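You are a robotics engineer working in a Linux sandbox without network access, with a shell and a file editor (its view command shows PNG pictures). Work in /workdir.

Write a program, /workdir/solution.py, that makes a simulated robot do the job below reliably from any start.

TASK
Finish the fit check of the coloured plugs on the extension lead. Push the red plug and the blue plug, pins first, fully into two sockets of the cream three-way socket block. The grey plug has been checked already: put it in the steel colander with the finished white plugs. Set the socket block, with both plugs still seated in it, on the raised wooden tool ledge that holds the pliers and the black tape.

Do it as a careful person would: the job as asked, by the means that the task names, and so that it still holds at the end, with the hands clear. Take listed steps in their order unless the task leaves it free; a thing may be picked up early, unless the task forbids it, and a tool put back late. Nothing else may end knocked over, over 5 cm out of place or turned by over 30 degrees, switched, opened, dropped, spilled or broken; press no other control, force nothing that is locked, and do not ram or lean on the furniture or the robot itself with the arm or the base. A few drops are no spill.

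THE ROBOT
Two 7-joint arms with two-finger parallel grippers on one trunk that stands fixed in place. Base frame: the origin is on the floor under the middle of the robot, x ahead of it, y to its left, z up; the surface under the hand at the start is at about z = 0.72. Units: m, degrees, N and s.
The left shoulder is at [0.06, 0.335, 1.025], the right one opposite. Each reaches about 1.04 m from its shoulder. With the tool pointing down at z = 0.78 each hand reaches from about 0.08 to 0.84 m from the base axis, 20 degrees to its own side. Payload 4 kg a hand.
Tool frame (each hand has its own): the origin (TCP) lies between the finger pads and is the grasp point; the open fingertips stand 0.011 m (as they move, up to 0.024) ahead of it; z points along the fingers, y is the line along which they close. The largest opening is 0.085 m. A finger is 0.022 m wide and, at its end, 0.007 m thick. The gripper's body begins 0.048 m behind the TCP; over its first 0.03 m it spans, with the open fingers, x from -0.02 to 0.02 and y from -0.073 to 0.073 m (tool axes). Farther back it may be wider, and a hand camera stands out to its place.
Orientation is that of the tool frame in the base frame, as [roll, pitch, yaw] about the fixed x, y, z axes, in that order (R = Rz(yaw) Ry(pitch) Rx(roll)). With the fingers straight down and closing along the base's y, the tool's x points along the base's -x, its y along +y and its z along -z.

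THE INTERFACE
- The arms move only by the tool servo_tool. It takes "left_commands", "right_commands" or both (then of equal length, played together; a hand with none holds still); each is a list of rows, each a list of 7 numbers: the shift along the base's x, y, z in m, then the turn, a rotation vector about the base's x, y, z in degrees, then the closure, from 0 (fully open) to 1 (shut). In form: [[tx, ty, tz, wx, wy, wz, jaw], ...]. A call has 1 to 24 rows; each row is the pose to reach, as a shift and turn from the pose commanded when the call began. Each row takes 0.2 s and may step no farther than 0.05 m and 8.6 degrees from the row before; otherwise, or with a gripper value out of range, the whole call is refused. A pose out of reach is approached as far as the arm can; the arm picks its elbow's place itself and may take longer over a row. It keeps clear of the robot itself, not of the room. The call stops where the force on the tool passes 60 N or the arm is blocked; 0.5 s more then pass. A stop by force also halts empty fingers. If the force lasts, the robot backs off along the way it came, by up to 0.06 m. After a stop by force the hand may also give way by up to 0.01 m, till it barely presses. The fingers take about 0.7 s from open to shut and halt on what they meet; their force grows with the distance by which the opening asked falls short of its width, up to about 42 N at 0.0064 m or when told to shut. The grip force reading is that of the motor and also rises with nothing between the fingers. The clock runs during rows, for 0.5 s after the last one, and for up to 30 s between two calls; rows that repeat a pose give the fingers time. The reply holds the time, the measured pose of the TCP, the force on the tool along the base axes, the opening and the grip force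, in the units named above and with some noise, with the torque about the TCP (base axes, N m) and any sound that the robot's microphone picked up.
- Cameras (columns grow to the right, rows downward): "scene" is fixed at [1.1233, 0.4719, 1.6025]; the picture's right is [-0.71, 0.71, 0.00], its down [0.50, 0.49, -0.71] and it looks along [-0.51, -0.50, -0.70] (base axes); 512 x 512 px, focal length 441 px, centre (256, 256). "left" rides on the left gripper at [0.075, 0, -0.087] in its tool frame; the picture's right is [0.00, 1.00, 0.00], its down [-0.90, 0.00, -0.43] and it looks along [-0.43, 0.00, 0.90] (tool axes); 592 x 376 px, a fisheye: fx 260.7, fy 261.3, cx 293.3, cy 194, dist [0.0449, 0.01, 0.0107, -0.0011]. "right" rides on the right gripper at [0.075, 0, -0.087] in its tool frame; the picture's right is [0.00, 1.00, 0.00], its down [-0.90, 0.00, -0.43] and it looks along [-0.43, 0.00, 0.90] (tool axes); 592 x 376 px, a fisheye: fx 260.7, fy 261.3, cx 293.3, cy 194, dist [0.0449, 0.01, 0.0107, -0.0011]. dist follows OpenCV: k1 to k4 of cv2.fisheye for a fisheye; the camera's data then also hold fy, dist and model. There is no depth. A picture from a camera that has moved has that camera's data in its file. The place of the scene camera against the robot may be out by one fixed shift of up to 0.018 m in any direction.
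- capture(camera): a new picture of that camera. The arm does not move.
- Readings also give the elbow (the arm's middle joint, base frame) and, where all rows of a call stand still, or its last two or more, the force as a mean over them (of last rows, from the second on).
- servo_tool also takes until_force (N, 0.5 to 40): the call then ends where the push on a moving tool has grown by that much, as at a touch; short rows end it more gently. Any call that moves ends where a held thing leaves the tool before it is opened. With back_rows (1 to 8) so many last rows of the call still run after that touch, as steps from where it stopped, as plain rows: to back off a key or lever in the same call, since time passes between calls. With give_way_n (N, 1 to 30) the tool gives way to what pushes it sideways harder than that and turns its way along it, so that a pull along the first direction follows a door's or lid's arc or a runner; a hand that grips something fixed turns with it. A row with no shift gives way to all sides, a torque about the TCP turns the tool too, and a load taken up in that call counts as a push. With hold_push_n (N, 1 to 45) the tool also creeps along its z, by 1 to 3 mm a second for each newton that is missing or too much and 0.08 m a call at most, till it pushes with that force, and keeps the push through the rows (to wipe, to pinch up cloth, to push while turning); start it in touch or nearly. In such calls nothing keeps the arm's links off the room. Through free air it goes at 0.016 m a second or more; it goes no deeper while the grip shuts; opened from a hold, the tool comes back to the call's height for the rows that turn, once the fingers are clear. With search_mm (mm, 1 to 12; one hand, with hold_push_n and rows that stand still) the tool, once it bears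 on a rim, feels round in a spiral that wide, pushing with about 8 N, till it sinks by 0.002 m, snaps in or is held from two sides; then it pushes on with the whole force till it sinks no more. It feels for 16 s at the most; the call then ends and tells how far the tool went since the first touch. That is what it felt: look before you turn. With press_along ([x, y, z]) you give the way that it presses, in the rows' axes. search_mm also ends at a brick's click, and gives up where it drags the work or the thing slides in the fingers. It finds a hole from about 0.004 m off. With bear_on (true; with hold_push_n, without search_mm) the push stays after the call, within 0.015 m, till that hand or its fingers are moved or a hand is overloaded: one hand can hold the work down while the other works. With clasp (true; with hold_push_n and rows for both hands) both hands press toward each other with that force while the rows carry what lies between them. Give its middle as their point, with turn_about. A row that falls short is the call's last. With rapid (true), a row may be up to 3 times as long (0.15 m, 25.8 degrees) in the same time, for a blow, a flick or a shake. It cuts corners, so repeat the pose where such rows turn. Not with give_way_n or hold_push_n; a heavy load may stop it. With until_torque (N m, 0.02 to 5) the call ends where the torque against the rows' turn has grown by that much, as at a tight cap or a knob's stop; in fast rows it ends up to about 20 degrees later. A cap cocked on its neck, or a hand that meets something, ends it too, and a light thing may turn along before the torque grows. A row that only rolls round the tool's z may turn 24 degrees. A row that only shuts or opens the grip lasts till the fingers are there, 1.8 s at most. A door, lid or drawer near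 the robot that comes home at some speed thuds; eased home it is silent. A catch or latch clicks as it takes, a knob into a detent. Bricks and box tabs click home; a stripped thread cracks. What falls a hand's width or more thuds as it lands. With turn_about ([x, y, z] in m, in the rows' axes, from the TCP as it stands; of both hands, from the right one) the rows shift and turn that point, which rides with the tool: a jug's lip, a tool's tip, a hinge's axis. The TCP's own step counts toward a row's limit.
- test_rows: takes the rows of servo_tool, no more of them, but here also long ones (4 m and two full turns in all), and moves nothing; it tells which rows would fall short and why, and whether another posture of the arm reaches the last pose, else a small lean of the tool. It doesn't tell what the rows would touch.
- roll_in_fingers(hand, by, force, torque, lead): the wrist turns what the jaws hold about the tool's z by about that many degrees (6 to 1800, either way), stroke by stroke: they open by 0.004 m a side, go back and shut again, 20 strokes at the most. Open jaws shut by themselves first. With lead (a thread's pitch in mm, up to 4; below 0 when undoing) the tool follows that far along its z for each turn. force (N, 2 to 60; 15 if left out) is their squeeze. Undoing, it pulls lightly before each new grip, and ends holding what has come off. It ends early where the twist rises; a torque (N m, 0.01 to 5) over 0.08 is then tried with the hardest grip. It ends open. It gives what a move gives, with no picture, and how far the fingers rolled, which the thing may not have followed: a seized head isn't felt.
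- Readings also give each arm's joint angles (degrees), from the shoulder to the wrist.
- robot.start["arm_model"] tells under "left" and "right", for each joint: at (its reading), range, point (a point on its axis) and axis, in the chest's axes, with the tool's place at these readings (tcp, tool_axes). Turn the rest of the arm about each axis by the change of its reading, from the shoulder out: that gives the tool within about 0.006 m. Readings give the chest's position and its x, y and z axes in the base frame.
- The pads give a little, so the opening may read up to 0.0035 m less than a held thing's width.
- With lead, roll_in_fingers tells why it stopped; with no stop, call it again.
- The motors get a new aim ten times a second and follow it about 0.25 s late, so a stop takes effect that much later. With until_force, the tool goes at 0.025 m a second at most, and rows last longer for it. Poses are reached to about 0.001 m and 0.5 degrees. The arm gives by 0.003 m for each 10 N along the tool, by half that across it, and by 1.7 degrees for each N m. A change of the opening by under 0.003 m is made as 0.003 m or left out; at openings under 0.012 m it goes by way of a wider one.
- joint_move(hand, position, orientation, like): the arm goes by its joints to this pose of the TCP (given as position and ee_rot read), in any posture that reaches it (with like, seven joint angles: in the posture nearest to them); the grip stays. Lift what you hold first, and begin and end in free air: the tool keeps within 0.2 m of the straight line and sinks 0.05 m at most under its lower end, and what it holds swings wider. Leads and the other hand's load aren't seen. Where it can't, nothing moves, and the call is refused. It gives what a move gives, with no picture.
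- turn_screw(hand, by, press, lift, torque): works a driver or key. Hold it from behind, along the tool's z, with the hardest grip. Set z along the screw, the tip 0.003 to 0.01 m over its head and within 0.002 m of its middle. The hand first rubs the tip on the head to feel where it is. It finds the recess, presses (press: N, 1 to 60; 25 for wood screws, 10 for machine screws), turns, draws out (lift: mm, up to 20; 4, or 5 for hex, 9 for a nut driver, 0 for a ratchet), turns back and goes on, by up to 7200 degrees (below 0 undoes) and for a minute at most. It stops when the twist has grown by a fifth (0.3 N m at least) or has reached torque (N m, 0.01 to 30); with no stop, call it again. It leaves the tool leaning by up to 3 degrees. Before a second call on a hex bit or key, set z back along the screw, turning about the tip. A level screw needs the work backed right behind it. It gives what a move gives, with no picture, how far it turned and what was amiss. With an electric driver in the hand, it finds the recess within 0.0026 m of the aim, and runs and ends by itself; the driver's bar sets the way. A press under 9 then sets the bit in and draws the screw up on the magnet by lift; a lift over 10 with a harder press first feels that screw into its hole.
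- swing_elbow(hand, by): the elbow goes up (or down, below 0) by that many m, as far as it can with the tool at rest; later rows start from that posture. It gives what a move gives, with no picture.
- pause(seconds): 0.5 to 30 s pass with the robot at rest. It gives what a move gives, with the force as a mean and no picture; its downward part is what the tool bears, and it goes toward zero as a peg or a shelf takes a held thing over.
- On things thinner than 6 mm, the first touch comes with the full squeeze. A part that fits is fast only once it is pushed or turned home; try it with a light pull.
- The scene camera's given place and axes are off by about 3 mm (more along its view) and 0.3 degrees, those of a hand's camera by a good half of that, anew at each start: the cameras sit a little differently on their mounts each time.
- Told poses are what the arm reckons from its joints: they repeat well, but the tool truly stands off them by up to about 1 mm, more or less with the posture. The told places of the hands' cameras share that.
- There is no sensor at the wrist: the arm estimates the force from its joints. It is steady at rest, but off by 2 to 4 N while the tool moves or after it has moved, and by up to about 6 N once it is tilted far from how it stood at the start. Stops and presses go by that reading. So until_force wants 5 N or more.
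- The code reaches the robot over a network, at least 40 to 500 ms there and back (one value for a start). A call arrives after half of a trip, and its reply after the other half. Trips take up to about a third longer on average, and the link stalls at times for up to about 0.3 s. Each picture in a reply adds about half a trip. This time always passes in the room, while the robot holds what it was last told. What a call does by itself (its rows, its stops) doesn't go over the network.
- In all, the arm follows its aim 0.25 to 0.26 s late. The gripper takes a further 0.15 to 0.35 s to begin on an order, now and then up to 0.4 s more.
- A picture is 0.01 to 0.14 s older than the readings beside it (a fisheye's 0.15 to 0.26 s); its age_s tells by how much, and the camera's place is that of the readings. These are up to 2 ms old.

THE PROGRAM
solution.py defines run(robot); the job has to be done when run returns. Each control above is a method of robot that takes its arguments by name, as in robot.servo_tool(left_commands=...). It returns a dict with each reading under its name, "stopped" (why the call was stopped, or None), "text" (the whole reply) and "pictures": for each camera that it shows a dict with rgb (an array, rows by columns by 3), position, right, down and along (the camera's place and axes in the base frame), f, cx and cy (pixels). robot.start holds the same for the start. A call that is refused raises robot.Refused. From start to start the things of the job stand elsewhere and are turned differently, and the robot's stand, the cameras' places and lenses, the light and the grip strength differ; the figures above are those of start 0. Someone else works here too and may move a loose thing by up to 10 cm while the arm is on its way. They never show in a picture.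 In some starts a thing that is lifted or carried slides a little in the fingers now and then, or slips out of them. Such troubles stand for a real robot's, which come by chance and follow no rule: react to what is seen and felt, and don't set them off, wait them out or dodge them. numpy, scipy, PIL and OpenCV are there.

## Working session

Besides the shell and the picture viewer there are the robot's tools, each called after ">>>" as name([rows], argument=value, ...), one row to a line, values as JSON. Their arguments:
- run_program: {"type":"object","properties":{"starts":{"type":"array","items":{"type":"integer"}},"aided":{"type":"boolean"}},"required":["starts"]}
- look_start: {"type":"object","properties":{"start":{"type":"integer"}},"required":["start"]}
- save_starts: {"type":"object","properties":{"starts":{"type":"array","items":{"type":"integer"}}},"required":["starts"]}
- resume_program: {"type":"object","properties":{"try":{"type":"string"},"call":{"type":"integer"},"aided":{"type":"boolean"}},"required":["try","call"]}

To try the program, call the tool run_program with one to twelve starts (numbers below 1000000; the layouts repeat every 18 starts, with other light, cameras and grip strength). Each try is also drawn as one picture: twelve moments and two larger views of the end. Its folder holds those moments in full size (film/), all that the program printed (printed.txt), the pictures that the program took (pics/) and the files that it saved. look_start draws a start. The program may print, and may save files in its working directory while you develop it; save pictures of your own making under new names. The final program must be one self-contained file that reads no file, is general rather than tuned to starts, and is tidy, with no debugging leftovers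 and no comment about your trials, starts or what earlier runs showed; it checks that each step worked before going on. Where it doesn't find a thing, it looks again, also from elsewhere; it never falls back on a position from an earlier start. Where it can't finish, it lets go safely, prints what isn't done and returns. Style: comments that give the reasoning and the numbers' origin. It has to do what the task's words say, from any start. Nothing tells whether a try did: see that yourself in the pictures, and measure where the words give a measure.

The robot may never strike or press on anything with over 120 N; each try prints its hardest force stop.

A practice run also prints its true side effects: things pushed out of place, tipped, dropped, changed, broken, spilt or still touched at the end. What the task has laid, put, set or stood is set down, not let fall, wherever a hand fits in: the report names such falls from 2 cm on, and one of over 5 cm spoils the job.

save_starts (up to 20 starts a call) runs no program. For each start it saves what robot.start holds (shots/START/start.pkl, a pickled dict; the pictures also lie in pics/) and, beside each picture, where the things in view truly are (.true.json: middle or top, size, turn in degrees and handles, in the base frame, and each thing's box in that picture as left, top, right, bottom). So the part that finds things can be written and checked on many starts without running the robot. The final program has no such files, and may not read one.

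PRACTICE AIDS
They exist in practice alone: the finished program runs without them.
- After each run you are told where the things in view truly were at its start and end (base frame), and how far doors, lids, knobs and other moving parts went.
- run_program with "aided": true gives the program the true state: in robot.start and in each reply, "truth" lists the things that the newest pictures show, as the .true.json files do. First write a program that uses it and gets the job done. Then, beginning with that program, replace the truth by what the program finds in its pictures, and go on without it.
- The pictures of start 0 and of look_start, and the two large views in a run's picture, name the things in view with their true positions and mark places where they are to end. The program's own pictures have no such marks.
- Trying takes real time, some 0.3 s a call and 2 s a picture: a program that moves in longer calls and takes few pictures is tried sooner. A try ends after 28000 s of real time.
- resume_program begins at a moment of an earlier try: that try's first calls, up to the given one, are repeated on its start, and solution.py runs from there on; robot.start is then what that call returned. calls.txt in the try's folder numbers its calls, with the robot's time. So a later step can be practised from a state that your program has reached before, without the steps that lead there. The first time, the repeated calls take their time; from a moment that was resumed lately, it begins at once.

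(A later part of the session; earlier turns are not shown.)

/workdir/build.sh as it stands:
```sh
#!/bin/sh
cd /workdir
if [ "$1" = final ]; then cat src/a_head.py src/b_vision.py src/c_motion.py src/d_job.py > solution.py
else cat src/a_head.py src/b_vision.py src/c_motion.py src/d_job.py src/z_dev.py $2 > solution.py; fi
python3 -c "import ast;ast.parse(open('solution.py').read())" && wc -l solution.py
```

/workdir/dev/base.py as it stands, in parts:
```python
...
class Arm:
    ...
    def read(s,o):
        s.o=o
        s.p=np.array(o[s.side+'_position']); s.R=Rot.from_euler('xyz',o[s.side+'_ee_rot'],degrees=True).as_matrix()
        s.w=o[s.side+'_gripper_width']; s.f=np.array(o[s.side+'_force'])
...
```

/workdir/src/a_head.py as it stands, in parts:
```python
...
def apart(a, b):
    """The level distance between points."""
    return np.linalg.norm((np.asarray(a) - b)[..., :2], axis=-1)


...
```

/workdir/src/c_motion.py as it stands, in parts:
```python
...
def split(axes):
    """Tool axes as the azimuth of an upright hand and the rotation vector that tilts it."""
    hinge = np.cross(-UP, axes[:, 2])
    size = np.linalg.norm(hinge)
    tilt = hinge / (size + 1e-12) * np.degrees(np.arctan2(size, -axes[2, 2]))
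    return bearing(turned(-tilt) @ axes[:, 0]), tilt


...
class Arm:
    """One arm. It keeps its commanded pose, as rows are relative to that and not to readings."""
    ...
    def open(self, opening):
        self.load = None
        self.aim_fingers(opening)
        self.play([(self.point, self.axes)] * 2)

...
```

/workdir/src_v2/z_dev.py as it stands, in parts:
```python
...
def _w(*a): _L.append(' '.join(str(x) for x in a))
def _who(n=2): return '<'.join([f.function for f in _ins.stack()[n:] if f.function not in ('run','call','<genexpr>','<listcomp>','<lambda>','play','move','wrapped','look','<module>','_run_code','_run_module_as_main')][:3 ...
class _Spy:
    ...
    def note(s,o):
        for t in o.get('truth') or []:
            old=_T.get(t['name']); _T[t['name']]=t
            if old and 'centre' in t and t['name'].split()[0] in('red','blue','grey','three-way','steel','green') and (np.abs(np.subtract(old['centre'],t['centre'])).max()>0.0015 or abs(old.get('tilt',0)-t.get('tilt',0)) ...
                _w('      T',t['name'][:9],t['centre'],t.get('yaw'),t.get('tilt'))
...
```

>>> run_program(starts=[3,22,24,25,32,35,1], aided=true)

```text
start 3: the program crashed; ended at 46 s after 24 calls; force stops 0; side effects: spare is still touched; picture: runs/019_start3/film.png
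truly, at the start (base frame, m): red plug middle [0.55, 0.025, 0.727], turned -90.0 degrees; three-way socket block middle [0.588, -0.166, 0.73], turned -9.0 degrees; blue plug middle [0.55, -0.075, 0.727], turned -90.0 degrees; grey plug middle [0.6, -0.3, 0.727], turned -90.0 degrees; steel colander middle [0.825, -0.194, 0.763], turned -117.0 degrees; tool ledge top [0.65, 0.275, 0.805], turned -90.0 degrees; green plug middle [0.58, -0.45, 0.727], turned -90.0 degrees; pliers handle middle [0.647, 0.244, 0.81], turned to 0.0 degrees (shut 0.0, open 36.0); steel pliers middle [0.652, 0.232, 0.809], turned -90.0 degrees; orange tester screwdriver middle [0.71, -0.484, 0.726], turned 0.0 degrees; white plug middle [0.797, -0.25, 0.737], turned 85.0 degrees; insulating tape roll middle [0.714, 0.271, 0.814], turned -70.0 degrees; black screwdriver middle [0.666, 0.32, 0.814], turned 95.0 degrees; white plug middle [0.778, -0.209, 0.733], turned -151.0 degrees; white plug middle [0.772, -0.171, 0.74], turned 161.0 degrees; glass cup middle [0.766, 0.239, 0.839], turned -90.0 degrees
truly, at the end (base frame, m): red plug middle [0.551, 0.024, 0.812], turned -92.0 degrees; three-way socket block middle [0.588, -0.166, 0.73], turned -9.0 degrees; blue plug middle [0.55, -0.075, 0.727], turned -90.0 degrees; grey plug middle [0.6, -0.3, 0.727], turned -90.0 degrees; steel colander middle [0.825, -0.194, 0.763], turned -117.0 degrees; tool ledge top [0.65, 0.275, 0.805], turned -90.0 degrees; extension cord middle [0.502, 0.01, 0.677]; plug cover middle [0.733, 0.07, 0.731], turned 48.0 degrees; lead plug middle [0.733, 0.07, 0.724], turned 48.0 degrees; brass pin middle [0.743, 0.048, 0.726], turned 48.0 degrees; steel pliers middle [0.652, 0.232, 0.809], turned -90.0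 degrees; pliers handle middle [0.647, 0.244, 0.81], turned to 0.0 degrees (shut 0.0, open 36.0); white plug middle [0.787, 0.07, 0.761], turned 172.0 degrees; white plug middle [0.789, 0.026, 0.746], turned 1.0 degrees; white plug middle [0.791, -0.003, 0.756], turned -161.0 degrees; white plug middle [0.796, 0.028, 0.731], turned 4.0 degrees
truly, parts that move: pliers handle turns from 0 (shut) to 36 (open) degrees: 0 at the start, 0 to 0 on the way, 0 at the end; right box flap turns from 0 (shut) to 212 (open) degrees: 212 at the start, 212 to 212 on the way, 212 at the end
Traceback (most recent call last):
  File "solution.py", line 1276, in run
    try: _run(_Spy(robot))
         ~~~~^^^^^^^^^^^^^
  File "solution.py", line 1227, in run
    step()
    ~~~~^^
  File "solution.py", line 979, in seat_plug
    self.hand_over(self.pick(self.left, name, upright))
    ~~~~~~~~~~~~~~^^^^^^^^^^^^^^^^^^^^^^^^^^^^^^^^^^^^^
  File "solution.py", line 989, in hand_over
    left.move(MEETING - GIVING @ [PLUG_FRONT, 0, IN_LEFT + raised], GIVING)
    ~~~~~~~~~^^^^^^^^^^^^^^^^^^^^^^^^^^^^^^^^^^^^^^^^^^^^^^^^^^^^^^^^^^^^^^
  File "solution.py", line 624, in move
    return all(self.play(poses[i:i + 24], **options) for i in range(0, count, 24))
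  File "solution.py", line 624, in <genexpr>
    return all(self.play(poses[i:i + 24], **options) for i in range(0, count, 24))
               ~~~~~~~~~^^^^^^^^^^^^^^^^^^^^^^^^^^^^
  File "solution.py", line 1289, in play
    w=self.robot.r.capture(camera='scene')[side+'_gripper_width']; j=1-(w+0.012)/0.085
      ~~~~~~~~~~~~~~~~~~~~~~~~~~~~~~~~~~~~^^^^^^^^^^^^^^^^^^^^^^^
KeyError: 'left_gripper_width'

start 22: the program ran to its end; ended at 237 s after 121 calls; force stops 0; side effects: none; picture: runs/019_start22/film.png
truly, at the start (base frame, m): red plug middle [0.5, 0.025, 0.727], turned -90.0 degrees; three-way socket block middle [0.546, -0.175, 0.73], turned -17.0 degrees; blue plug middle [0.5, -0.075, 0.727], turned -90.0 degrees; grey plug middle [0.55, -0.3, 0.727], turned -90.0 degrees; steel colander middle [0.775, -0.194, 0.763], turned -117.0 degrees; tool ledge top [0.6, 0.275, 0.805], turned -90.0 degrees; pliers handle middle [0.597, 0.244, 0.81], turned to 0.0 degrees (shut 0.0, open 36.0); steel pliers middle [0.602, 0.232, 0.809], turned -90.0 degrees; green plug middle [0.53, -0.45, 0.727], turned -90.0 degrees; insulating tape roll middle [0.664, 0.271, 0.814], turned -70.0 degrees; glass cup middle [0.716, 0.239, 0.839], turned -90.0 degrees; black screwdriver middle [0.616, 0.32, 0.814], turned 95.0 degrees; extension cord middle [0.453, 0.007, 0.677]; plug cover middle [0.683, 0.07, 0.731], turned 48.0 degrees; lead plug middle [0.683, 0.07, 0.724], turned 48.0 degrees; white plug middle [0.737, 0.07, 0.761], turned 172.0 degrees
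truly, at the end (base frame, m): red plug middle [0.505, 0.248, 0.836], turned 179.0 degrees; three-way socket block middle [0.505, 0.276, 0.815], turned -1.0 degrees; blue plug middle [0.506, 0.304, 0.836], turned 179.0 degrees; grey plug middle [0.761, -0.193, 0.741], turned -93.0 degrees; steel colander middle [0.775, -0.194, 0.763], turned -117.0 degrees; tool ledge top [0.6, 0.275, 0.805], turned -90.0 degrees; black screwdriver middle [0.616, 0.32, 0.814], turned 95.0 degrees; green plug middle [0.53, -0.45, 0.727], turned -90.0 degrees; pliers handle middle [0.597, 0.244, 0.81], turned to 0.0 degrees (shut 0.0, open 36.0); steel pliers middle [0.602, 0.232, 0.809], turned -90.0 degrees; insulating tape roll middle [0.664, 0.271, 0.814], turned -70.0 degrees; glass cup middle [0.716, 0.239, 0.839], turned -90.0 degrees; orange tester screwdriver middle [0.66, -0.484, 0.726], turned 0.0 degrees
truly, parts that move: pliers handle turns from 0 (shut) to 36 (open) degrees: 0 at the start, 0 to 0 on the way, 0 at the end; right box flap turns from 0 (shut) to 212 (open) degrees: 212 at the start, 212 to 212 on the way, 212 at the end; left box flap turns from 0 (shut) to 204 (open) degrees: 204 at the start, 204 to 204 on the way, 204 at the end
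all done

start 24: the program crashed; ended at 217 s after 116 calls; force stops 0; side effects: socket block is still touched; picture: runs/019_start24/film.png
truly, at the start (base frame, m): red plug middle [0.55, 0.025, 0.727], turned -90.0 degrees; three-way socket block middle [0.605, -0.204, 0.73], turned -150.0 degrees; blue plug middle [0.55, -0.075, 0.727], turned -90.0 degrees; grey plug middle [0.6, -0.3, 0.727], turned -90.0 degrees; steel colander middle [0.825, -0.194, 0.763], turned -117.0 degrees; tool ledge top [0.65, 0.275, 0.805], turned -90.0 degrees; pliers handle middle [0.647, 0.244, 0.81], turned to 0.0 degrees (shut 0.0, open 36.0); steel pliers middle [0.652, 0.232, 0.809], turned -90.0 degrees; insulating tape roll middle [0.714, 0.271, 0.814], turned -70.0 degrees; black screwdriver middle [0.666, 0.32, 0.814], turned 95.0 degrees; glass cup middle [0.766, 0.239, 0.839], turned -90.0 degrees; extension cord middle [0.516, 0.072, 0.678]; plug cover middle [0.733, 0.07, 0.731], turned 48.0 degrees; lead plug middle [0.733, 0.07, 0.724], turned 48.0 degrees; white plug middle [0.787, 0.07, 0.761], turned 172.0 degrees; green plug middle [0.58, -0.45, 0.727], turned -90.0 degrees
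truly, at the end (base frame, m): red plug middle [0.558, 0.063, 0.861], turned 0.0 degrees; three-way socket block middle [0.558, 0.091, 0.84], turned 0.0 degrees; blue plug middle [0.558, 0.119, 0.86], turned 0.0 degrees; grey plug middle [0.808, -0.193, 0.741], turned -95.0 degrees; steel colander middle [0.825, -0.194, 0.763], turned -117.0 degrees; tool ledge top [0.65, 0.275, 0.805], turned -90.0 degrees; extension cord middle [0.511, 0.086, 0.688]; steel pliers middle [0.652, 0.232, 0.809], turned -90.0 degrees; pliers handle middle [0.647, 0.244, 0.81], turned to 0.0 degrees (shut 0.0, open 36.0); plug cover middle [0.733, 0.07, 0.731], turned 48.0 degrees; brass pin middle [0.743, 0.048, 0.726], turned 48.0 degrees; brass pin middle [0.756, 0.063, 0.726], turned 48.0 degrees; insulating tape roll middle [0.714, 0.271, 0.814], turned -70.0 degrees; white plug middle [0.787, 0.07, 0.761], turned 172.0 degrees; white plug middle [0.789, 0.026, 0.746], turned 1.0 degrees; glass cup middle [0.766, 0.239, 0.839], turned -90.0 degrees
truly, parts that move: pliers handle turns from 0 (shut) to 36 (open) degrees: 0 at the start, 0 to 0 on the way, 0 at the end; right box flap turns from 0 (shut) to 212 (open) degrees: 212 at the start, 212 to 212 on the way, 212 at the end; left box flap turns from 0 (shut) to 204 (open) degrees: 204 at the start, 204 to 204 on the way, 204 at the end
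Traceback (most recent call last):
  File "solution.py", line 1276, in run
    try: _run(_Spy(robot))
         ~~~~^^^^^^^^^^^^^
  File "solution.py", line 1227, in run
    step()
    ~~~~^^
  File "solution.py", line 1173, in shelve_block
    self.carry_block(lane)
    ~~~~~~~~~~~~~~~~^^^^^^
  File "solution.py", line 1187, in carry_block
    left.move(over(-LEDGE_WIDE / 2 + 0.033, 0.025), step=0.03)
    ~~~~~~~~~^^^^^^^^^^^^^^^^^^^^^^^^^^^^^^^^^^^^^^^^^^^^^^^^^
  File "solution.py", line 624, in move
    return all(self.play(poses[i:i + 24], **options) for i in range(0, count, 24))
  File "solution.py", line 624, in <genexpr>
    return all(self.play(poses[i:i + 24], **options) for i in range(0, count, 24))
               ~~~~~~~~~^^^^^^^^^^^^^^^^^^^^^^^^^^^^
  File "solution.py", line 1289, in play
    w=self.robot.r.capture(camera='scene')[side+'_gripper_width']; j=1-(w+0.012)/0.085
      ~~~~~~~~~~~~~~~~~~~~~~~~~~~~~~~~~~~~^^^^^^^^^^^^^^^^^^^^^^^
KeyError: 'left_gripper_width'

start 25: the program ran to its end; ended at 236 s after 124 calls; force stops 0; side effects: none; picture: runs/019_start25/film.png
truly, at the start (base frame, m): red plug middle [0.5, 0.075, 0.727], turned -90.0 degrees; three-way socket block middle [0.536, -0.134, 0.73], turned 44.0 degrees; blue plug middle [0.5, -0.025, 0.727], turned -90.0 degrees; grey plug middle [0.55, -0.25, 0.727], turned -90.0 degrees; steel colander middle [0.775, -0.144, 0.763], turned -117.0 degrees; tool ledge top [0.6, 0.325, 0.805], turned -90.0 degrees; pliers handle middle [0.597, 0.294, 0.81], turned to 0.0 degrees (shut 0.0, open 36.0); steel pliers middle [0.602, 0.282, 0.809], turned -90.0 degrees; insulating tape roll middle [0.664, 0.321, 0.814], turned -70.0 degrees; black screwdriver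 middle [0.616, 0.37, 0.814], turned 95.0 degrees; glass cup middle [0.716, 0.289, 0.839], turned -90.0 degrees; extension cord middle [0.486, 0.082, 0.697]; plug cover middle [0.683, 0.12, 0.731], turned 48.0 degrees; lead plug middle [0.683, 0.12, 0.724], turned 48.0 degrees; white plug middle [0.737, 0.12, 0.761], turned 172.0 degrees; left box flap middle [0.797, 0.199, 0.79], turned to 204.0 degrees (shut 0.0, open 204.0)
truly, at the end (base frame, m): red plug middle [0.507, 0.293, 0.836], turned 179.0 degrees; three-way socket block middle [0.507, 0.321, 0.815], turned -1.0 degrees; blue plug middle [0.508, 0.349, 0.836], turned 179.0 degrees; grey plug middle [0.762, -0.143, 0.744], turned -97.0 degrees; steel colander middle [0.775, -0.144, 0.763], turned -117.0 degrees; tool ledge top [0.6, 0.325, 0.805], turned -90.0 degrees; black screwdriver middle [0.616, 0.37, 0.814], turned 95.0 degrees; pliers handle middle [0.597, 0.294, 0.81], turned to 0.0 degrees (shut 0.0, open 36.0); steel pliers middle [0.602, 0.282, 0.809], turned -90.0 degrees; insulating tape roll middle [0.664, 0.321, 0.814], turned -70.0 degrees; green plug middle [0.53, -0.4, 0.727], turned -90.0 degrees; glass cup middle [0.716, 0.289, 0.839], turned -90.0 degrees; orange tester screwdriver middle [0.66, -0.434, 0.726], turned 0.0 degrees; extension cord middle [0.482, 0.141, 0.71]
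truly, parts that move: pliers handle turns from 0 (shut) to 36 (open) degrees: 0 at the start, 0 to 0 on the way, 0 at the end; left box flap turns from 0 (shut) to 204 (open) degrees: 204 at the start, 204 to 204 on the way, 204 at the end; right box flap turns from 0 (shut) to 212 (open) degrees: 212 at the start, 212 to 212 on the way, 212 at the end
all done

start 32: the program ran to its end; ended at 258 s after 123 calls; force stops 0; side effects: none; picture: runs/019_start32/film.png
truly, at the start (base frame, m): red plug middle [0.55, 0.025, 0.727], turned -90.0 degrees; three-way socket block middle [0.583, -0.186, 0.73], turned 169.0 degrees; blue plug middle [0.55, -0.075, 0.727], turned -90.0 degrees; grey plug middle [0.6, -0.3, 0.727], turned -90.0 degrees; steel colander middle [0.825, -0.194, 0.763], turned -117.0 degrees; tool ledge top [0.65, 0.275, 0.805], turned -90.0 degrees; pliers handle middle [0.647, 0.244, 0.81], turned to 0.0 degrees (shut 0.0, open 36.0); steel pliers middle [0.652, 0.232, 0.809], turned -90.0 degrees; extension cord middle [0.516, 0.09, 0.674]; insulating tape roll middle [0.714, 0.271, 0.814], turned -70.0 degrees; black screwdriver middle [0.666, 0.32, 0.814], turned 95.0 degrees; glass cup middle [0.766, 0.239, 0.839], turned -90.0 degrees; plug cover middle [0.733, 0.07, 0.731], turned 48.0 degrees; lead plug middle [0.733, 0.07, 0.724], turned 48.0 degrees
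truly, at the end (base frame, m): red plug middle [0.561, 0.247, 0.836], turned -1.0 degrees; three-way socket block middle [0.561, 0.275, 0.815], turned -1.0 degrees; blue plug middle [0.561, 0.303, 0.836], turned -1.0 degrees; grey plug middle [0.809, -0.195, 0.744], turned -94.0 degrees; steel colander middle [0.825, -0.194, 0.763], turned -117.0 degrees; tool ledge top [0.65, 0.275, 0.805], turned -90.0 degrees; black screwdriver middle [0.666, 0.32, 0.814], turned 95.0 degrees; green plug middle [0.58, -0.45, 0.727], turned -90.0 degrees; pliers handle middle [0.647, 0.244, 0.81], turned to 0.0 degrees (shut 0.0, open 36.0); steel pliers middle [0.652, 0.232, 0.809], turned -90.0 degrees; insulating tape roll middle [0.714, 0.271, 0.814], turned -70.0 degrees; orange tester screwdriver middle [0.71, -0.484, 0.726], turned 0.0 degrees; glass cup middle [0.766, 0.239, 0.839], turned -90.0 degrees; extension cord middle [0.51, 0.121, 0.684]
truly, parts that move: pliers handle turns from 0 (shut) to 36 (open) degrees: 0 at the start, 0 to 0 on the way, 0 at the end; right box flap turns from 0 (shut) to 212 (open) degrees: 212 at the start, 212 to 212 on the way, 212 at the end; left box flap turns from 0 (shut) to 204 (open) degrees: 204 at the start, 204 to 204 on the way, 204 at the end
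all done

start 35: the program ran to its end; ended at 248 s after 126 calls; force stops 0; side effects: none; picture: runs/019_start35/film.png
truly, at the start (base frame, m): red plug middle [0.55, 0.025, 0.727], turned -90.0 degrees; three-way socket block middle [0.605, -0.192, 0.73], turned -180.0 degrees; blue plug middle [0.55, -0.075, 0.727], turned -90.0 degrees; grey plug middle [0.6, -0.3, 0.727], turned -90.0 degrees; steel colander middle [0.825, -0.194, 0.763], turned -117.0 degrees; tool ledge top [0.65, 0.275, 0.805], turned -90.0 degrees; pliers handle middle [0.647, 0.244, 0.81], turned to 0.0 degrees (shut 0.0, open 36.0); steel pliers middle [0.652, 0.232, 0.809], turned -90.0 degrees; insulating tape roll middle [0.714, 0.271, 0.814], turned -70.0 degrees; black screwdriver middle [0.666, 0.32, 0.814], turned 95.0 degrees; glass cup middle [0.766, 0.239, 0.839], turned -90.0 degrees; extension cord middle [0.517, 0.084, 0.674]; plug cover middle [0.733, 0.07, 0.731], turned 48.0 degrees; lead plug middle [0.733, 0.07, 0.724], turned 48.0 degrees; white plug middle [0.787, 0.07, 0.761], turned 172.0 degrees; left box flap middle [0.847, 0.149, 0.79], turned to 204.0 degrees (shut 0.0, open 204.0)
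truly, at the end (base frame, m): red plug middle [0.555, 0.244, 0.836], turned -1.0 degrees; three-way socket block middle [0.556, 0.272, 0.815], turned -1.0 degrees; blue plug middle [0.556, 0.3, 0.836], turned -1.0 degrees; grey plug middle [0.808, -0.197, 0.743], turned -92.0 degrees; steel colander middle [0.825, -0.194, 0.763], turned -117.0 degrees; tool ledge top [0.65, 0.275, 0.805], turned -90.0 degrees; black screwdriver middle [0.666, 0.32, 0.814], turned 95.0 degrees; green plug middle [0.58, -0.45, 0.727], turned -90.0 degrees; pliers handle middle [0.647, 0.244, 0.81], turned to 0.0 degrees (shut 0.0, open 36.0); steel pliers middle [0.652, 0.232, 0.809], turned -90.0 degrees; insulating tape roll middle [0.714, 0.271, 0.814], turned -70.0 degrees; orange tester screwdriver middle [0.71, -0.484, 0.726], turned 0.0 degrees; glass cup middle [0.766, 0.239, 0.839], turned -90.0 degrees; extension cord middle [0.51, 0.115, 0.684]
truly, parts that move: pliers handle turns from 0 (shut) to 36 (open) degrees: 0 at the start, 0 to 0 on the way, 0 at the end; left box flap turns from 0 (shut) to 204 (open) degrees: 204 at the start, 204 to 204 on the way, 204 at the end; right box flap turns from 0 (shut) to 212 (open) degrees: 212 at the start, 212 to 212 on the way, 212 at the end
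all done

start 1: the program crashed; ended at 207 s after 116 calls; force stops 0; side effects: socket block is still touched; picture: runs/019_start1/film.png
truly, at the start (base frame, m): red plug middle [0.5, 0.025, 0.727], turned -90.0 degrees; three-way socket block middle [0.489, -0.186, 0.73], turned 26.0 degrees; blue plug middle [0.5, -0.075, 0.727], turned -90.0 degrees; grey plug middle [0.55, -0.3, 0.727], turned -90.0 degrees; steel colander middle [0.775, -0.194, 0.763], turned -117.0 degrees; tool ledge top [0.6, 0.275, 0.805], turned -90.0 degrees; pliers handle middle [0.597, 0.244, 0.81], turned to 0.0 degrees (shut 0.0, open 36.0); steel pliers middle [0.602, 0.232, 0.809], turned -90.0 degrees; insulating tape roll middle [0.664, 0.271, 0.814], turned -70.0 degrees; glass cup middle [0.716, 0.239, 0.839], turned -90.0 degrees; black screwdriver middle [0.616, 0.32, 0.814], turned 95.0 degrees; plug cover middle [0.683, 0.07, 0.731], turned 48.0 degrees; white plug middle [0.737, 0.07, 0.761], turned 172.0 degrees; extension cord middle [0.477, 0.033, 0.698]; lead plug middle [0.683, 0.07, 0.724], turned 48.0 degrees; left box flap middle [0.797, 0.149, 0.79], turned to 204.0 degrees (shut 0.0, open 204.0)
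truly, at the end (base frame, m): red plug middle [0.505, 0.064, 0.859], turned 179.0 degrees; three-way socket block middle [0.505, 0.092, 0.838], turned -1.0 degrees; blue plug middle [0.506, 0.12, 0.858], turned 179.0 degrees; grey plug middle [0.759, -0.195, 0.744], turned -94.0 degrees; steel colander middle [0.775, -0.194, 0.763], turned -117.0 degrees; tool ledge top [0.6, 0.275, 0.805], turned -90.0 degrees; extension cord middle [0.486, 0.073, 0.709]; steel pliers middle [0.602, 0.232, 0.809], turned -90.0 degrees; pliers handle middle [0.597, 0.244, 0.81], turned to 0.0 degrees (shut 0.0, open 36.0); plug cover middle [0.683, 0.07, 0.731], turned 49.0 degrees; lead plug middle [0.683, 0.07, 0.724], turned 49.0 degrees; brass pin middle [0.693, 0.049, 0.726], turned 49.0 degrees; brass pin middle [0.706, 0.063, 0.726], turned 49.0 degrees; insulating tape roll middle [0.664, 0.271, 0.814], turned -70.0 degrees; white plug middle [0.737, 0.07, 0.761], turned 172.0 degrees; glass cup middle [0.716, 0.239, 0.839], turned -90.0 degrees
truly, parts that move: pliers handle turns from 0 (shut) to 36 (open) degrees: 0 at the start, 0 to 0 on the way, 0 at the end; left box flap turns from 0 (shut) to 204 (open) degrees: 204 at the start, 204 to 204 on the way, 204 at the end; right box flap turns from 0 (shut) to 212 (open) degrees: 212 at the start, 212 to 212 on the way, 212 at the end
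Traceback (most recent call last):
  File "solution.py", line 1276, in run
    try: _run(_Spy(robot))
         ~~~~^^^^^^^^^^^^^
  File "solution.py", line 1227, in run
    step()
    ~~~~^^
  File "solution.py", line 1173, in shelve_block
    self.carry_block(lane)
    ~~~~~~~~~~~~~~~~^^^^^^
  File "solution.py", line 1187, in carry_block
    left.move(over(-LEDGE_WIDE / 2 + 0.033, 0.025), step=0.03)
    ~~~~~~~~~^^^^^^^^^^^^^^^^^^^^^^^^^^^^^^^^^^^^^^^^^^^^^^^^^
  File "solution.py", line 624, in move
    return all(self.play(poses[i:i + 24], **options) for i in range(0, count, 24))
  File "solution.py", line 624, in <genexpr>
    return all(self.play(poses[i:i + 24], **options) for i in range(0, count, 24))
               ~~~~~~~~~^^^^^^^^^^^^^^^^^^^^^^^^^^^^
  File "solution.py", line 1289, in play
    w=self.robot.r.capture(camera='scene')[side+'_gripper_width']; j=1-(w+0.012)/0.085
      ~~~~~~~~~~~~~~~~~~~~~~~~~~~~~~~~~~~~^^^^^^^^^^^^^^^^^^^^^^^
KeyError: 'left_gripper_width'
```

```bash
cd /workdir && cat > dev/mkslip.py <<'E'
# usage: mkslip.py layout:tag:occurrence:side ...
import sys,re
pos={}
for blk in open('/workdir/layouts.txt').read().split('--- ')[1:]:
    m=re.search(r'three-way\s*\[([-.\d]+),([-.\d]+)',blk); pos[int(blk.split()[0])]=[float(m[1]),float(m[2])]
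S={}
for a in sys.argv[1:]:
    l,tag,k,side=a.split(':'); S.setdefault(int(l),[]).append((tag,int(k),side))
open('/workdir/dev/slip.py','w').write(f'''
_POS={pos!r}; _S={S!r}; _cnt=Counter(); _play=Arm.play; _ARMS={{}}; _LAY=[]
def play(self,poses,**o):
    _ARMS[self.side]=self
    if not _LAY and 'three-way socket block' in _T: _LAY.append(min(_POS,key=lambda l:apart(_POS[l],_T['three-way socket block']['centre'][:2])))
    who=_who()
    for tag,k,side in _S.get(_LAY[0] if _LAY else -1,[]):
        if who.startswith(tag):
            _cnt[tag,k]+=1
            if _cnt[tag,k]==k:
                w=_ARMS[side].width; j=1-(w+0.012)/0.085
                _w('PRINT INJECT',tag,k,side,w)
                self.robot.servo_tool(**{{side+'_commands':[[0]*6+[j]]*5+[[0]*6+[1.0]]*4}})
                self.robot.note(self.robot.r.capture(camera='scene'))
    return _play(self,poses,**o)
Arm.play=play
''')
E
python3 dev/mkslip.py '3:hand_over:2:left' '4:hand_over:3:left' '6:travel<close_in<enter_socket:2:right' '7:enter_socket<insert:3:right' '14:put_grey_away:2:right' '17:carry_block:1:left' '1:carry_block:2:left' && ./build.sh dev dev/slip.py
```

```text
1295 solution.py
```

>>> run_program(starts=[3,22,24,25,32,35,1], aided=true)

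```text
start 3: the program ran to its end; ended at 280 s after 142 calls; force stops 0; side effects: none; picture: runs/020_start3/film.png
truly, at the start (base frame, m): red plug middle [0.55, 0.025, 0.727], turned -90.0 degrees; three-way socket block middle [0.588, -0.166, 0.73], turned -9.0 degrees; blue plug middle [0.55, -0.075, 0.727], turned -90.0 degrees; grey plug middle [0.6, -0.3, 0.727], turned -90.0 degrees; steel colander middle [0.825, -0.194, 0.763], turned -117.0 degrees; tool ledge top [0.65, 0.275, 0.805], turned -90.0 degrees; green plug middle [0.58, -0.45, 0.727], turned -90.0 degrees; pliers handle middle [0.647, 0.244, 0.81], turned to 0.0 degrees (shut 0.0, open 36.0); steel pliers middle [0.652, 0.232, 0.809], turned -90.0 degrees; orange tester screwdriver middle [0.71, -0.484, 0.726], turned 0.0 degrees; white plug middle [0.797, -0.25, 0.737], turned 85.0 degrees; insulating tape roll middle [0.714, 0.271, 0.814], turned -70.0 degrees; black screwdriver middle [0.666, 0.32, 0.814], turned 95.0 degrees; white plug middle [0.778, -0.209, 0.733], turned -151.0 degrees; white plug middle [0.772, -0.171, 0.74], turned 161.0 degrees; glass cup middle [0.766, 0.239, 0.839], turned -90.0 degrees
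truly, at the end (base frame, m): red plug middle [0.555, 0.247, 0.836], turned -180.0 degrees; three-way socket block middle [0.555, 0.275, 0.815], turned 0.0 degrees; blue plug middle [0.555, 0.303, 0.836], turned -180.0 degrees; grey plug middle [0.805, -0.196, 0.741], turned -96.0 degrees; steel colander middle [0.825, -0.194, 0.763], turned -117.0 degrees; tool ledge top [0.65, 0.275, 0.805], turned -90.0 degrees; black screwdriver middle [0.666, 0.32, 0.814], turned 95.0 degrees; green plug middle [0.58, -0.45, 0.727], turned -90.0 degrees; pliers handle middle [0.647, 0.244, 0.81], turned to 0.0 degrees (shut 0.0, open 36.0); steel pliers middle [0.652, 0.232, 0.809], turned -90.0 degrees; insulating tape roll middle [0.714, 0.271, 0.814], turned -70.0 degrees; orange tester screwdriver middle [0.71, -0.484, 0.726], turned 0.0 degrees; glass cup middle [0.766, 0.239, 0.839], turned -90.0 degrees
truly, parts that move: pliers handle turns from 0 (shut) to 36 (open) degrees: 0 at the start, 0 to 0 on the way, 0 at the end; right box flap turns from 0 (shut) to 212 (open) degrees: 212 at the start, 212 to 212 on the way, 212 at the end; left box flap turns from 0 (shut) to 204 (open) degrees: 204 at the start, 204 to 204 on the way, 204 at the end
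trying to seat the red and blue plugs: a held thing slipped out near the left hand
all done

start 22: the program ran to its end; ended at 329 s after 165 calls; force stops 0; side effects: none; picture: runs/020_start22/film.png
truly, at the start (base frame, m): red plug middle [0.5, 0.025, 0.727], turned -90.0 degrees; three-way socket block middle [0.546, -0.175, 0.73], turned -17.0 degrees; blue plug middle [0.5, -0.075, 0.727], turned -90.0 degrees; grey plug middle [0.55, -0.3, 0.727], turned -90.0 degrees; steel colander middle [0.775, -0.194, 0.763], turned -117.0 degrees; tool ledge top [0.6, 0.275, 0.805], turned -90.0 degrees; pliers handle middle [0.597, 0.244, 0.81], turned to 0.0 degrees (shut 0.0, open 36.0); steel pliers middle [0.602, 0.232, 0.809], turned -90.0 degrees; green plug middle [0.53, -0.45, 0.727], turned -90.0 degrees; insulating tape roll middle [0.664, 0.271, 0.814], turned -70.0 degrees; glass cup middle [0.716, 0.239, 0.839], turned -90.0 degrees; black screwdriver middle [0.616, 0.32, 0.814], turned 95.0 degrees; extension cord middle [0.453, 0.007, 0.677]; plug cover middle [0.683, 0.07, 0.731], turned 48.0 degrees; lead plug middle [0.683, 0.07, 0.724], turned 48.0 degrees; white plug middle [0.737, 0.07, 0.761], turned 172.0 degrees
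truly, at the end (base frame, m): red plug middle [0.504, 0.247, 0.836], turned 179.0 degrees; three-way socket block middle [0.504, 0.275, 0.815], turned -1.0 degrees; blue plug middle [0.505, 0.303, 0.836], turned 179.0 degrees; grey plug middle [0.763, -0.195, 0.744], turned -96.0 degrees; steel colander middle [0.775, -0.194, 0.763], turned -117.0 degrees; tool ledge top [0.6, 0.275, 0.805], turned -90.0 degrees; black screwdriver middle [0.616, 0.32, 0.814], turned 95.0 degrees; green plug middle [0.53, -0.45, 0.727], turned -90.0 degrees; pliers handle middle [0.597, 0.244, 0.81], turned to 0.0 degrees (shut 0.0, open 36.0); steel pliers middle [0.602, 0.232, 0.809], turned -90.0 degrees; insulating tape roll middle [0.664, 0.271, 0.814], turned -70.0 degrees; glass cup middle [0.716, 0.239, 0.839], turned -90.0 degrees; orange tester screwdriver middle [0.66, -0.484, 0.726], turned 0.0 degrees
truly, parts that move: pliers handle turns from 0 (shut) to 36 (open) degrees: 0 at the start, 0 to 0 on the way, 0 at the end; right box flap turns from 0 (shut) to 212 (open) degrees: 212 at the start, 212 to 212 on the way, 212 at the end; left box flap turns from 0 (shut) to 204 (open) degrees: 204 at the start, 204 to 204 on the way, 204 at the end
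trying to seat the red and blue plugs: the right hand did not get hold of the plug
trying to set down what is held: a held thing slipped out near the left hand
all done

start 24: the program ran to its end; ended at 234 s after 163 calls; force stops 0; side effects: spare was dropped, not set down; picture: runs/020_start24/film.png
truly, at the start (base frame, m): red plug middle [0.55, 0.025, 0.727], turned -90.0 degrees; three-way socket block middle [0.605, -0.204, 0.73], turned -150.0 degrees; blue plug middle [0.55, -0.075, 0.727], turned -90.0 degrees; grey plug middle [0.6, -0.3, 0.727], turned -90.0 degrees; steel colander middle [0.825, -0.194, 0.763], turned -117.0 degrees; tool ledge top [0.65, 0.275, 0.805], turned -90.0 degrees; pliers handle middle [0.647, 0.244, 0.81], turned to 0.0 degrees (shut 0.0, open 36.0); steel pliers middle [0.652, 0.232, 0.809], turned -90.0 degrees; insulating tape roll middle [0.714, 0.271, 0.814], turned -70.0 degrees; black screwdriver middle [0.666, 0.32, 0.814], turned 95.0 degrees; glass cup middle [0.766, 0.239, 0.839], turned -90.0 degrees; extension cord middle [0.516, 0.072, 0.678]; plug cover middle [0.733, 0.07, 0.731], turned 48.0 degrees; lead plug middle [0.733, 0.07, 0.724], turned 48.0 degrees; white plug middle [0.787, 0.07, 0.761], turned 172.0 degrees; green plug middle [0.58, -0.45, 0.727], turned -90.0 degrees
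truly, at the end (base frame, m): red plug middle [0.642, -0.14, 0.734], turned -154.0 degrees; three-way socket block middle [0.605, -0.204, 0.73], turned -150.0 degrees; blue plug middle [0.55, -0.075, 0.727], turned -90.0 degrees; grey plug middle [0.6, -0.3, 0.727], turned -90.0 degrees; steel colander middle [0.825, -0.194, 0.763], turned -117.0 degrees; tool ledge top [0.65, 0.275, 0.805], turned -90.0 degrees; black screwdriver middle [0.666, 0.32, 0.814], turned 95.0 degrees; green plug middle [0.58, -0.45, 0.727], turned -90.0 degrees; pliers handle middle [0.647, 0.244, 0.81], turned to 0.0 degrees (shut 0.0, open 36.0); steel pliers middle [0.652, 0.232, 0.809], turned -90.0 degrees; insulating tape roll middle [0.714, 0.271, 0.814], turned -70.0 degrees; orange tester screwdriver middle [0.71, -0.484, 0.726], turned 0.0 degrees; glass cup middle [0.766, 0.239, 0.839], turned -90.0 degrees
truly, parts that move: pliers handle turns from 0 (shut) to 36 (open) degrees: 0 at the start, 0 to 0 on the way, 0 at the end; right box flap turns from 0 (shut) to 212 (open) degrees: 212 at the start, 212 to 212 on the way, 212 at the end
trying to seat the red and blue plugs: a held thing slipped out near the right hand
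trying to seat the red and blue plugs: cannot get a steady look at the red plug
trying to seat the red and blue plugs: cannot get a steady look at the red plug
trying to seat the red and blue plugs: cannot get a steady look at the red plug
trying to seat the red and blue plugs: cannot get a steady look at the red plug
trying to seat the red and blue plugs: cannot get a steady look at the red plug
not done: seat the red and blue plugs; put the grey plug in the colander; set the socket block on the ledge

start 25: the program ran to its end; ended at 364 s after 180 calls; force stops 0; side effects: none; picture: runs/020_start25/film.png
truly, at the start (base frame, m): red plug middle [0.5, 0.075, 0.727], turned -90.0 degrees; three-way socket block middle [0.536, -0.134, 0.73], turned 44.0 degrees; blue plug middle [0.5, -0.025, 0.727], turned -90.0 degrees; grey plug middle [0.55, -0.25, 0.727], turned -90.0 degrees; steel colander middle [0.775, -0.144, 0.763], turned -117.0 degrees; tool ledge top [0.6, 0.325, 0.805], turned -90.0 degrees; pliers handle middle [0.597, 0.294, 0.81], turned to 0.0 degrees (shut 0.0, open 36.0); steel pliers middle [0.602, 0.282, 0.809], turned -90.0 degrees; insulating tape roll middle [0.664, 0.321, 0.814], turned -70.0 degrees; black screwdriver middle [0.616, 0.37, 0.814], turned 95.0 degrees; glass cup middle [0.716, 0.289, 0.839], turned -90.0 degrees; extension cord middle [0.486, 0.082, 0.697]; plug cover middle [0.683, 0.12, 0.731], turned 48.0 degrees; lead plug middle [0.683, 0.12, 0.724], turned 48.0 degrees; white plug middle [0.737, 0.12, 0.761], turned 172.0 degrees; left box flap middle [0.797, 0.199, 0.79], turned to 204.0 degrees (shut 0.0, open 204.0)
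truly, at the end (base frame, m): red plug middle [0.509, 0.293, 0.836], turned 179.0 degrees; three-way socket block middle [0.509, 0.321, 0.815], turned -1.0 degrees; blue plug middle [0.51, 0.349, 0.836], turned 179.0 degrees; grey plug middle [0.758, -0.145, 0.744], turned -101.0 degrees; steel colander middle [0.775, -0.144, 0.763], turned -117.0 degrees; tool ledge top [0.6, 0.325, 0.805], turned -90.0 degrees; black screwdriver middle [0.616, 0.37, 0.814], turned 95.0 degrees; pliers handle middle [0.597, 0.294, 0.81], turned to 0.0 degrees (shut 0.0, open 36.0); steel pliers middle [0.602, 0.282, 0.809], turned -90.0 degrees; insulating tape roll middle [0.664, 0.321, 0.814], turned -70.0 degrees; green plug middle [0.53, -0.4, 0.727], turned -90.0 degrees; glass cup middle [0.716, 0.289, 0.839], turned -90.0 degrees; orange tester screwdriver middle [0.66, -0.434, 0.726], turned 0.0 degrees; extension cord middle [0.482, 0.141, 0.71]
truly, parts that move: pliers handle turns from 0 (shut) to 36 (open) degrees: 0 at the start, 0 to 0 on the way, 0 at the end; left box flap turns from 0 (shut) to 204 (open) degrees: 204 at the start, 204 to 204 on the way, 204 at the end; right box flap turns from 0 (shut) to 212 (open) degrees: 212 at the start, 212 to 212 on the way, 212 at the end
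trying to seat the red and blue plugs: a held thing slipped out near the right hand
trying to set the socket block on the ledge: a held thing slipped out near the left hand
all done

start 32: the program ran to its end; ended at 283 s after 139 calls; force stops 0; side effects: none; picture: runs/020_start32/film.png
truly, at the start (base frame, m): red plug middle [0.55, 0.025, 0.727], turned -90.0 degrees; three-way socket block middle [0.583, -0.186, 0.73], turned 169.0 degrees; blue plug middle [0.55, -0.075, 0.727], turned -90.0 degrees; grey plug middle [0.6, -0.3, 0.727], turned -90.0 degrees; steel colander middle [0.825, -0.194, 0.763], turned -117.0 degrees; tool ledge top [0.65, 0.275, 0.805], turned -90.0 degrees; pliers handle middle [0.647, 0.244, 0.81], turned to 0.0 degrees (shut 0.0, open 36.0); steel pliers middle [0.652, 0.232, 0.809], turned -90.0 degrees; extension cord middle [0.516, 0.09, 0.674]; insulating tape roll middle [0.714, 0.271, 0.814], turned -70.0 degrees; black screwdriver middle [0.666, 0.32, 0.814], turned 95.0 degrees; glass cup middle [0.766, 0.239, 0.839], turned -90.0 degrees; plug cover middle [0.733, 0.07, 0.731], turned 48.0 degrees; lead plug middle [0.733, 0.07, 0.724], turned 48.0 degrees
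truly, at the end (base frame, m): red plug middle [0.561, 0.248, 0.836], turned 0.0 degrees; three-way socket block middle [0.561, 0.276, 0.815], turned 0.0 degrees; blue plug middle [0.561, 0.304, 0.836], turned 0.0 degrees; grey plug middle [0.811, -0.191, 0.741], turned -94.0 degrees; steel colander middle [0.825, -0.194, 0.763], turned -117.0 degrees; tool ledge top [0.65, 0.275, 0.805], turned -90.0 degrees; black screwdriver middle [0.666, 0.32, 0.814], turned 95.0 degrees; green plug middle [0.58, -0.45, 0.727], turned -90.0 degrees; pliers handle middle [0.647, 0.244, 0.81], turned to 0.0 degrees (shut 0.0, open 36.0); steel pliers middle [0.652, 0.232, 0.809], turned -90.0 degrees; insulating tape roll middle [0.714, 0.271, 0.814], turned -70.0 degrees; orange tester screwdriver middle [0.71, -0.484, 0.726], turned 0.0 degrees; glass cup middle [0.766, 0.239, 0.839], turned -90.0 degrees; extension cord middle [0.51, 0.121, 0.684]
truly, parts that move: pliers handle turns from 0 (shut) to 36 (open) degrees: 0 at the start, 0 to 0 on the way, 0 at the end; right box flap turns from 0 (shut) to 212 (open) degrees: 212 at the start, 212 to 212 on the way, 212 at the end; left box flap turns from 0 (shut) to 204 (open) degrees: 204 at the start, 204 to 204 on the way, 204 at the end
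trying to put the grey plug in the colander: a held thing slipped out near the right hand
all done

start 35: the program ran to its end; ended at 302 s after 143 calls; force stops 0; side effects: none; picture: runs/020_start35/film.png
truly, at the start (base frame, m): red plug middle [0.55, 0.025, 0.727], turned -90.0 degrees; three-way socket block middle [0.605, -0.192, 0.73], turned -180.0 degrees; blue plug middle [0.55, -0.075, 0.727], turned -90.0 degrees; grey plug middle [0.6, -0.3, 0.727], turned -90.0 degrees; steel colander middle [0.825, -0.194, 0.763], turned -117.0 degrees; tool ledge top [0.65, 0.275, 0.805], turned -90.0 degrees; pliers handle middle [0.647, 0.244, 0.81], turned to 0.0 degrees (shut 0.0, open 36.0); steel pliers middle [0.652, 0.232, 0.809], turned -90.0 degrees; insulating tape roll middle [0.714, 0.271, 0.814], turned -70.0 degrees; black screwdriver middle [0.666, 0.32, 0.814], turned 95.0 degrees; glass cup middle [0.766, 0.239, 0.839], turned -90.0 degrees; extension cord middle [0.517, 0.084, 0.674]; plug cover middle [0.733, 0.07, 0.731], turned 48.0 degrees; lead plug middle [0.733, 0.07, 0.724], turned 48.0 degrees; white plug middle [0.787, 0.07, 0.761], turned 172.0 degrees; left box flap middle [0.847, 0.149, 0.79], turned to 204.0 degrees (shut 0.0, open 204.0)
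truly, at the end (base frame, m): red plug middle [0.555, 0.245, 0.836], turned 0.0 degrees; three-way socket block middle [0.556, 0.273, 0.815], turned 0.0 degrees; blue plug middle [0.555, 0.301, 0.836], turned 0.0 degrees; grey plug middle [0.809, -0.193, 0.741], turned -94.0 degrees; steel colander middle [0.825, -0.194, 0.763], turned -117.0 degrees; tool ledge top [0.65, 0.275, 0.805], turned -90.0 degrees; black screwdriver middle [0.666, 0.32, 0.814], turned 95.0 degrees; green plug middle [0.58, -0.45, 0.727], turned -90.0 degrees; pliers handle middle [0.647, 0.244, 0.81], turned to 0.0 degrees (shut 0.0, open 36.0); steel pliers middle [0.652, 0.232, 0.809], turned -90.0 degrees; insulating tape roll middle [0.714, 0.271, 0.814], turned -70.0 degrees; orange tester screwdriver middle [0.71, -0.484, 0.726], turned 0.0 degrees; glass cup middle [0.766, 0.239, 0.839], turned -90.0 degrees; extension cord middle [0.511, 0.115, 0.684]
truly, parts that move: pliers handle turns from 0 (shut) to 36 (open) degrees: 0 at the start, 0 to 0 on the way, 0 at the end; left box flap turns from 0 (shut) to 204 (open) degrees: 204 at the start, 204 to 204 on the way, 204 at the end; right box flap turns from 0 (shut) to 212 (open) degrees: 212 at the start, 212 to 212 on the way, 212 at the end
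trying to set the socket block on the ledge: a held thing slipped out near the left hand
all done

start 1: the program ran to its end; ended at 258 s after 143 calls; force stops 0; side effects: none; picture: runs/020_start1/film.png
truly, at the start (base frame, m): red plug middle [0.5, 0.025, 0.727], turned -90.0 degrees; three-way socket block middle [0.489, -0.186, 0.73], turned 26.0 degrees; blue plug middle [0.5, -0.075, 0.727], turned -90.0 degrees; grey plug middle [0.55, -0.3, 0.727], turned -90.0 degrees; steel colander middle [0.775, -0.194, 0.763], turned -117.0 degrees; tool ledge top [0.6, 0.275, 0.805], turned -90.0 degrees; pliers handle middle [0.597, 0.244, 0.81], turned to 0.0 degrees (shut 0.0, open 36.0); steel pliers middle [0.602, 0.232, 0.809], turned -90.0 degrees; insulating tape roll middle [0.664, 0.271, 0.814], turned -70.0 degrees; glass cup middle [0.716, 0.239, 0.839], turned -90.0 degrees; black screwdriver middle [0.616, 0.32, 0.814], turned 95.0 degrees; plug cover middle [0.683, 0.07, 0.731], turned 48.0 degrees; white plug middle [0.737, 0.07, 0.761], turned 172.0 degrees; extension cord middle [0.477, 0.033, 0.698]; lead plug middle [0.683, 0.07, 0.724], turned 48.0 degrees; left box flap middle [0.797, 0.149, 0.79], turned to 204.0 degrees (shut 0.0, open 204.0)
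truly, at the end (base frame, m): red plug middle [0.505, 0.245, 0.836], turned 177.0 degrees; three-way socket block middle [0.506, 0.273, 0.815], turned -3.0 degrees; blue plug middle [0.508, 0.301, 0.836], turned 177.0 degrees; grey plug middle [0.762, -0.196, 0.743], turned -94.0 degrees; steel colander middle [0.775, -0.194, 0.763], turned -117.0 degrees; tool ledge top [0.6, 0.275, 0.805], turned -90.0 degrees; black screwdriver middle [0.616, 0.32, 0.814], turned 95.0 degrees; green plug middle [0.53, -0.45, 0.727], turned -90.0 degrees; pliers handle middle [0.597, 0.244, 0.81], turned to 0.0 degrees (shut 0.0, open 36.0); steel pliers middle [0.602, 0.232, 0.809], turned -90.0 degrees; insulating tape roll middle [0.664, 0.271, 0.814], turned -70.0 degrees; glass cup middle [0.716, 0.239, 0.839], turned -90.0 degrees; orange tester screwdriver middle [0.66, -0.484, 0.726], turned 0.0 degrees; extension cord middle [0.481, 0.096, 0.713]
truly, parts that move: pliers handle turns from 0 (shut) to 36 (open) degrees: 0 at the start, 0 to 0 on the way, 0 at the end; left box flap turns from 0 (shut) to 204 (open) degrees: 204 at the start, 204 to 204 on the way, 204 at the end; right box flap turns from 0 (shut) to 212 (open) degrees: 212 at the start, 212 to 212 on the way, 212 at the end
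trying to set the socket block on the ledge: a held thing slipped out near the left hand
all done
```

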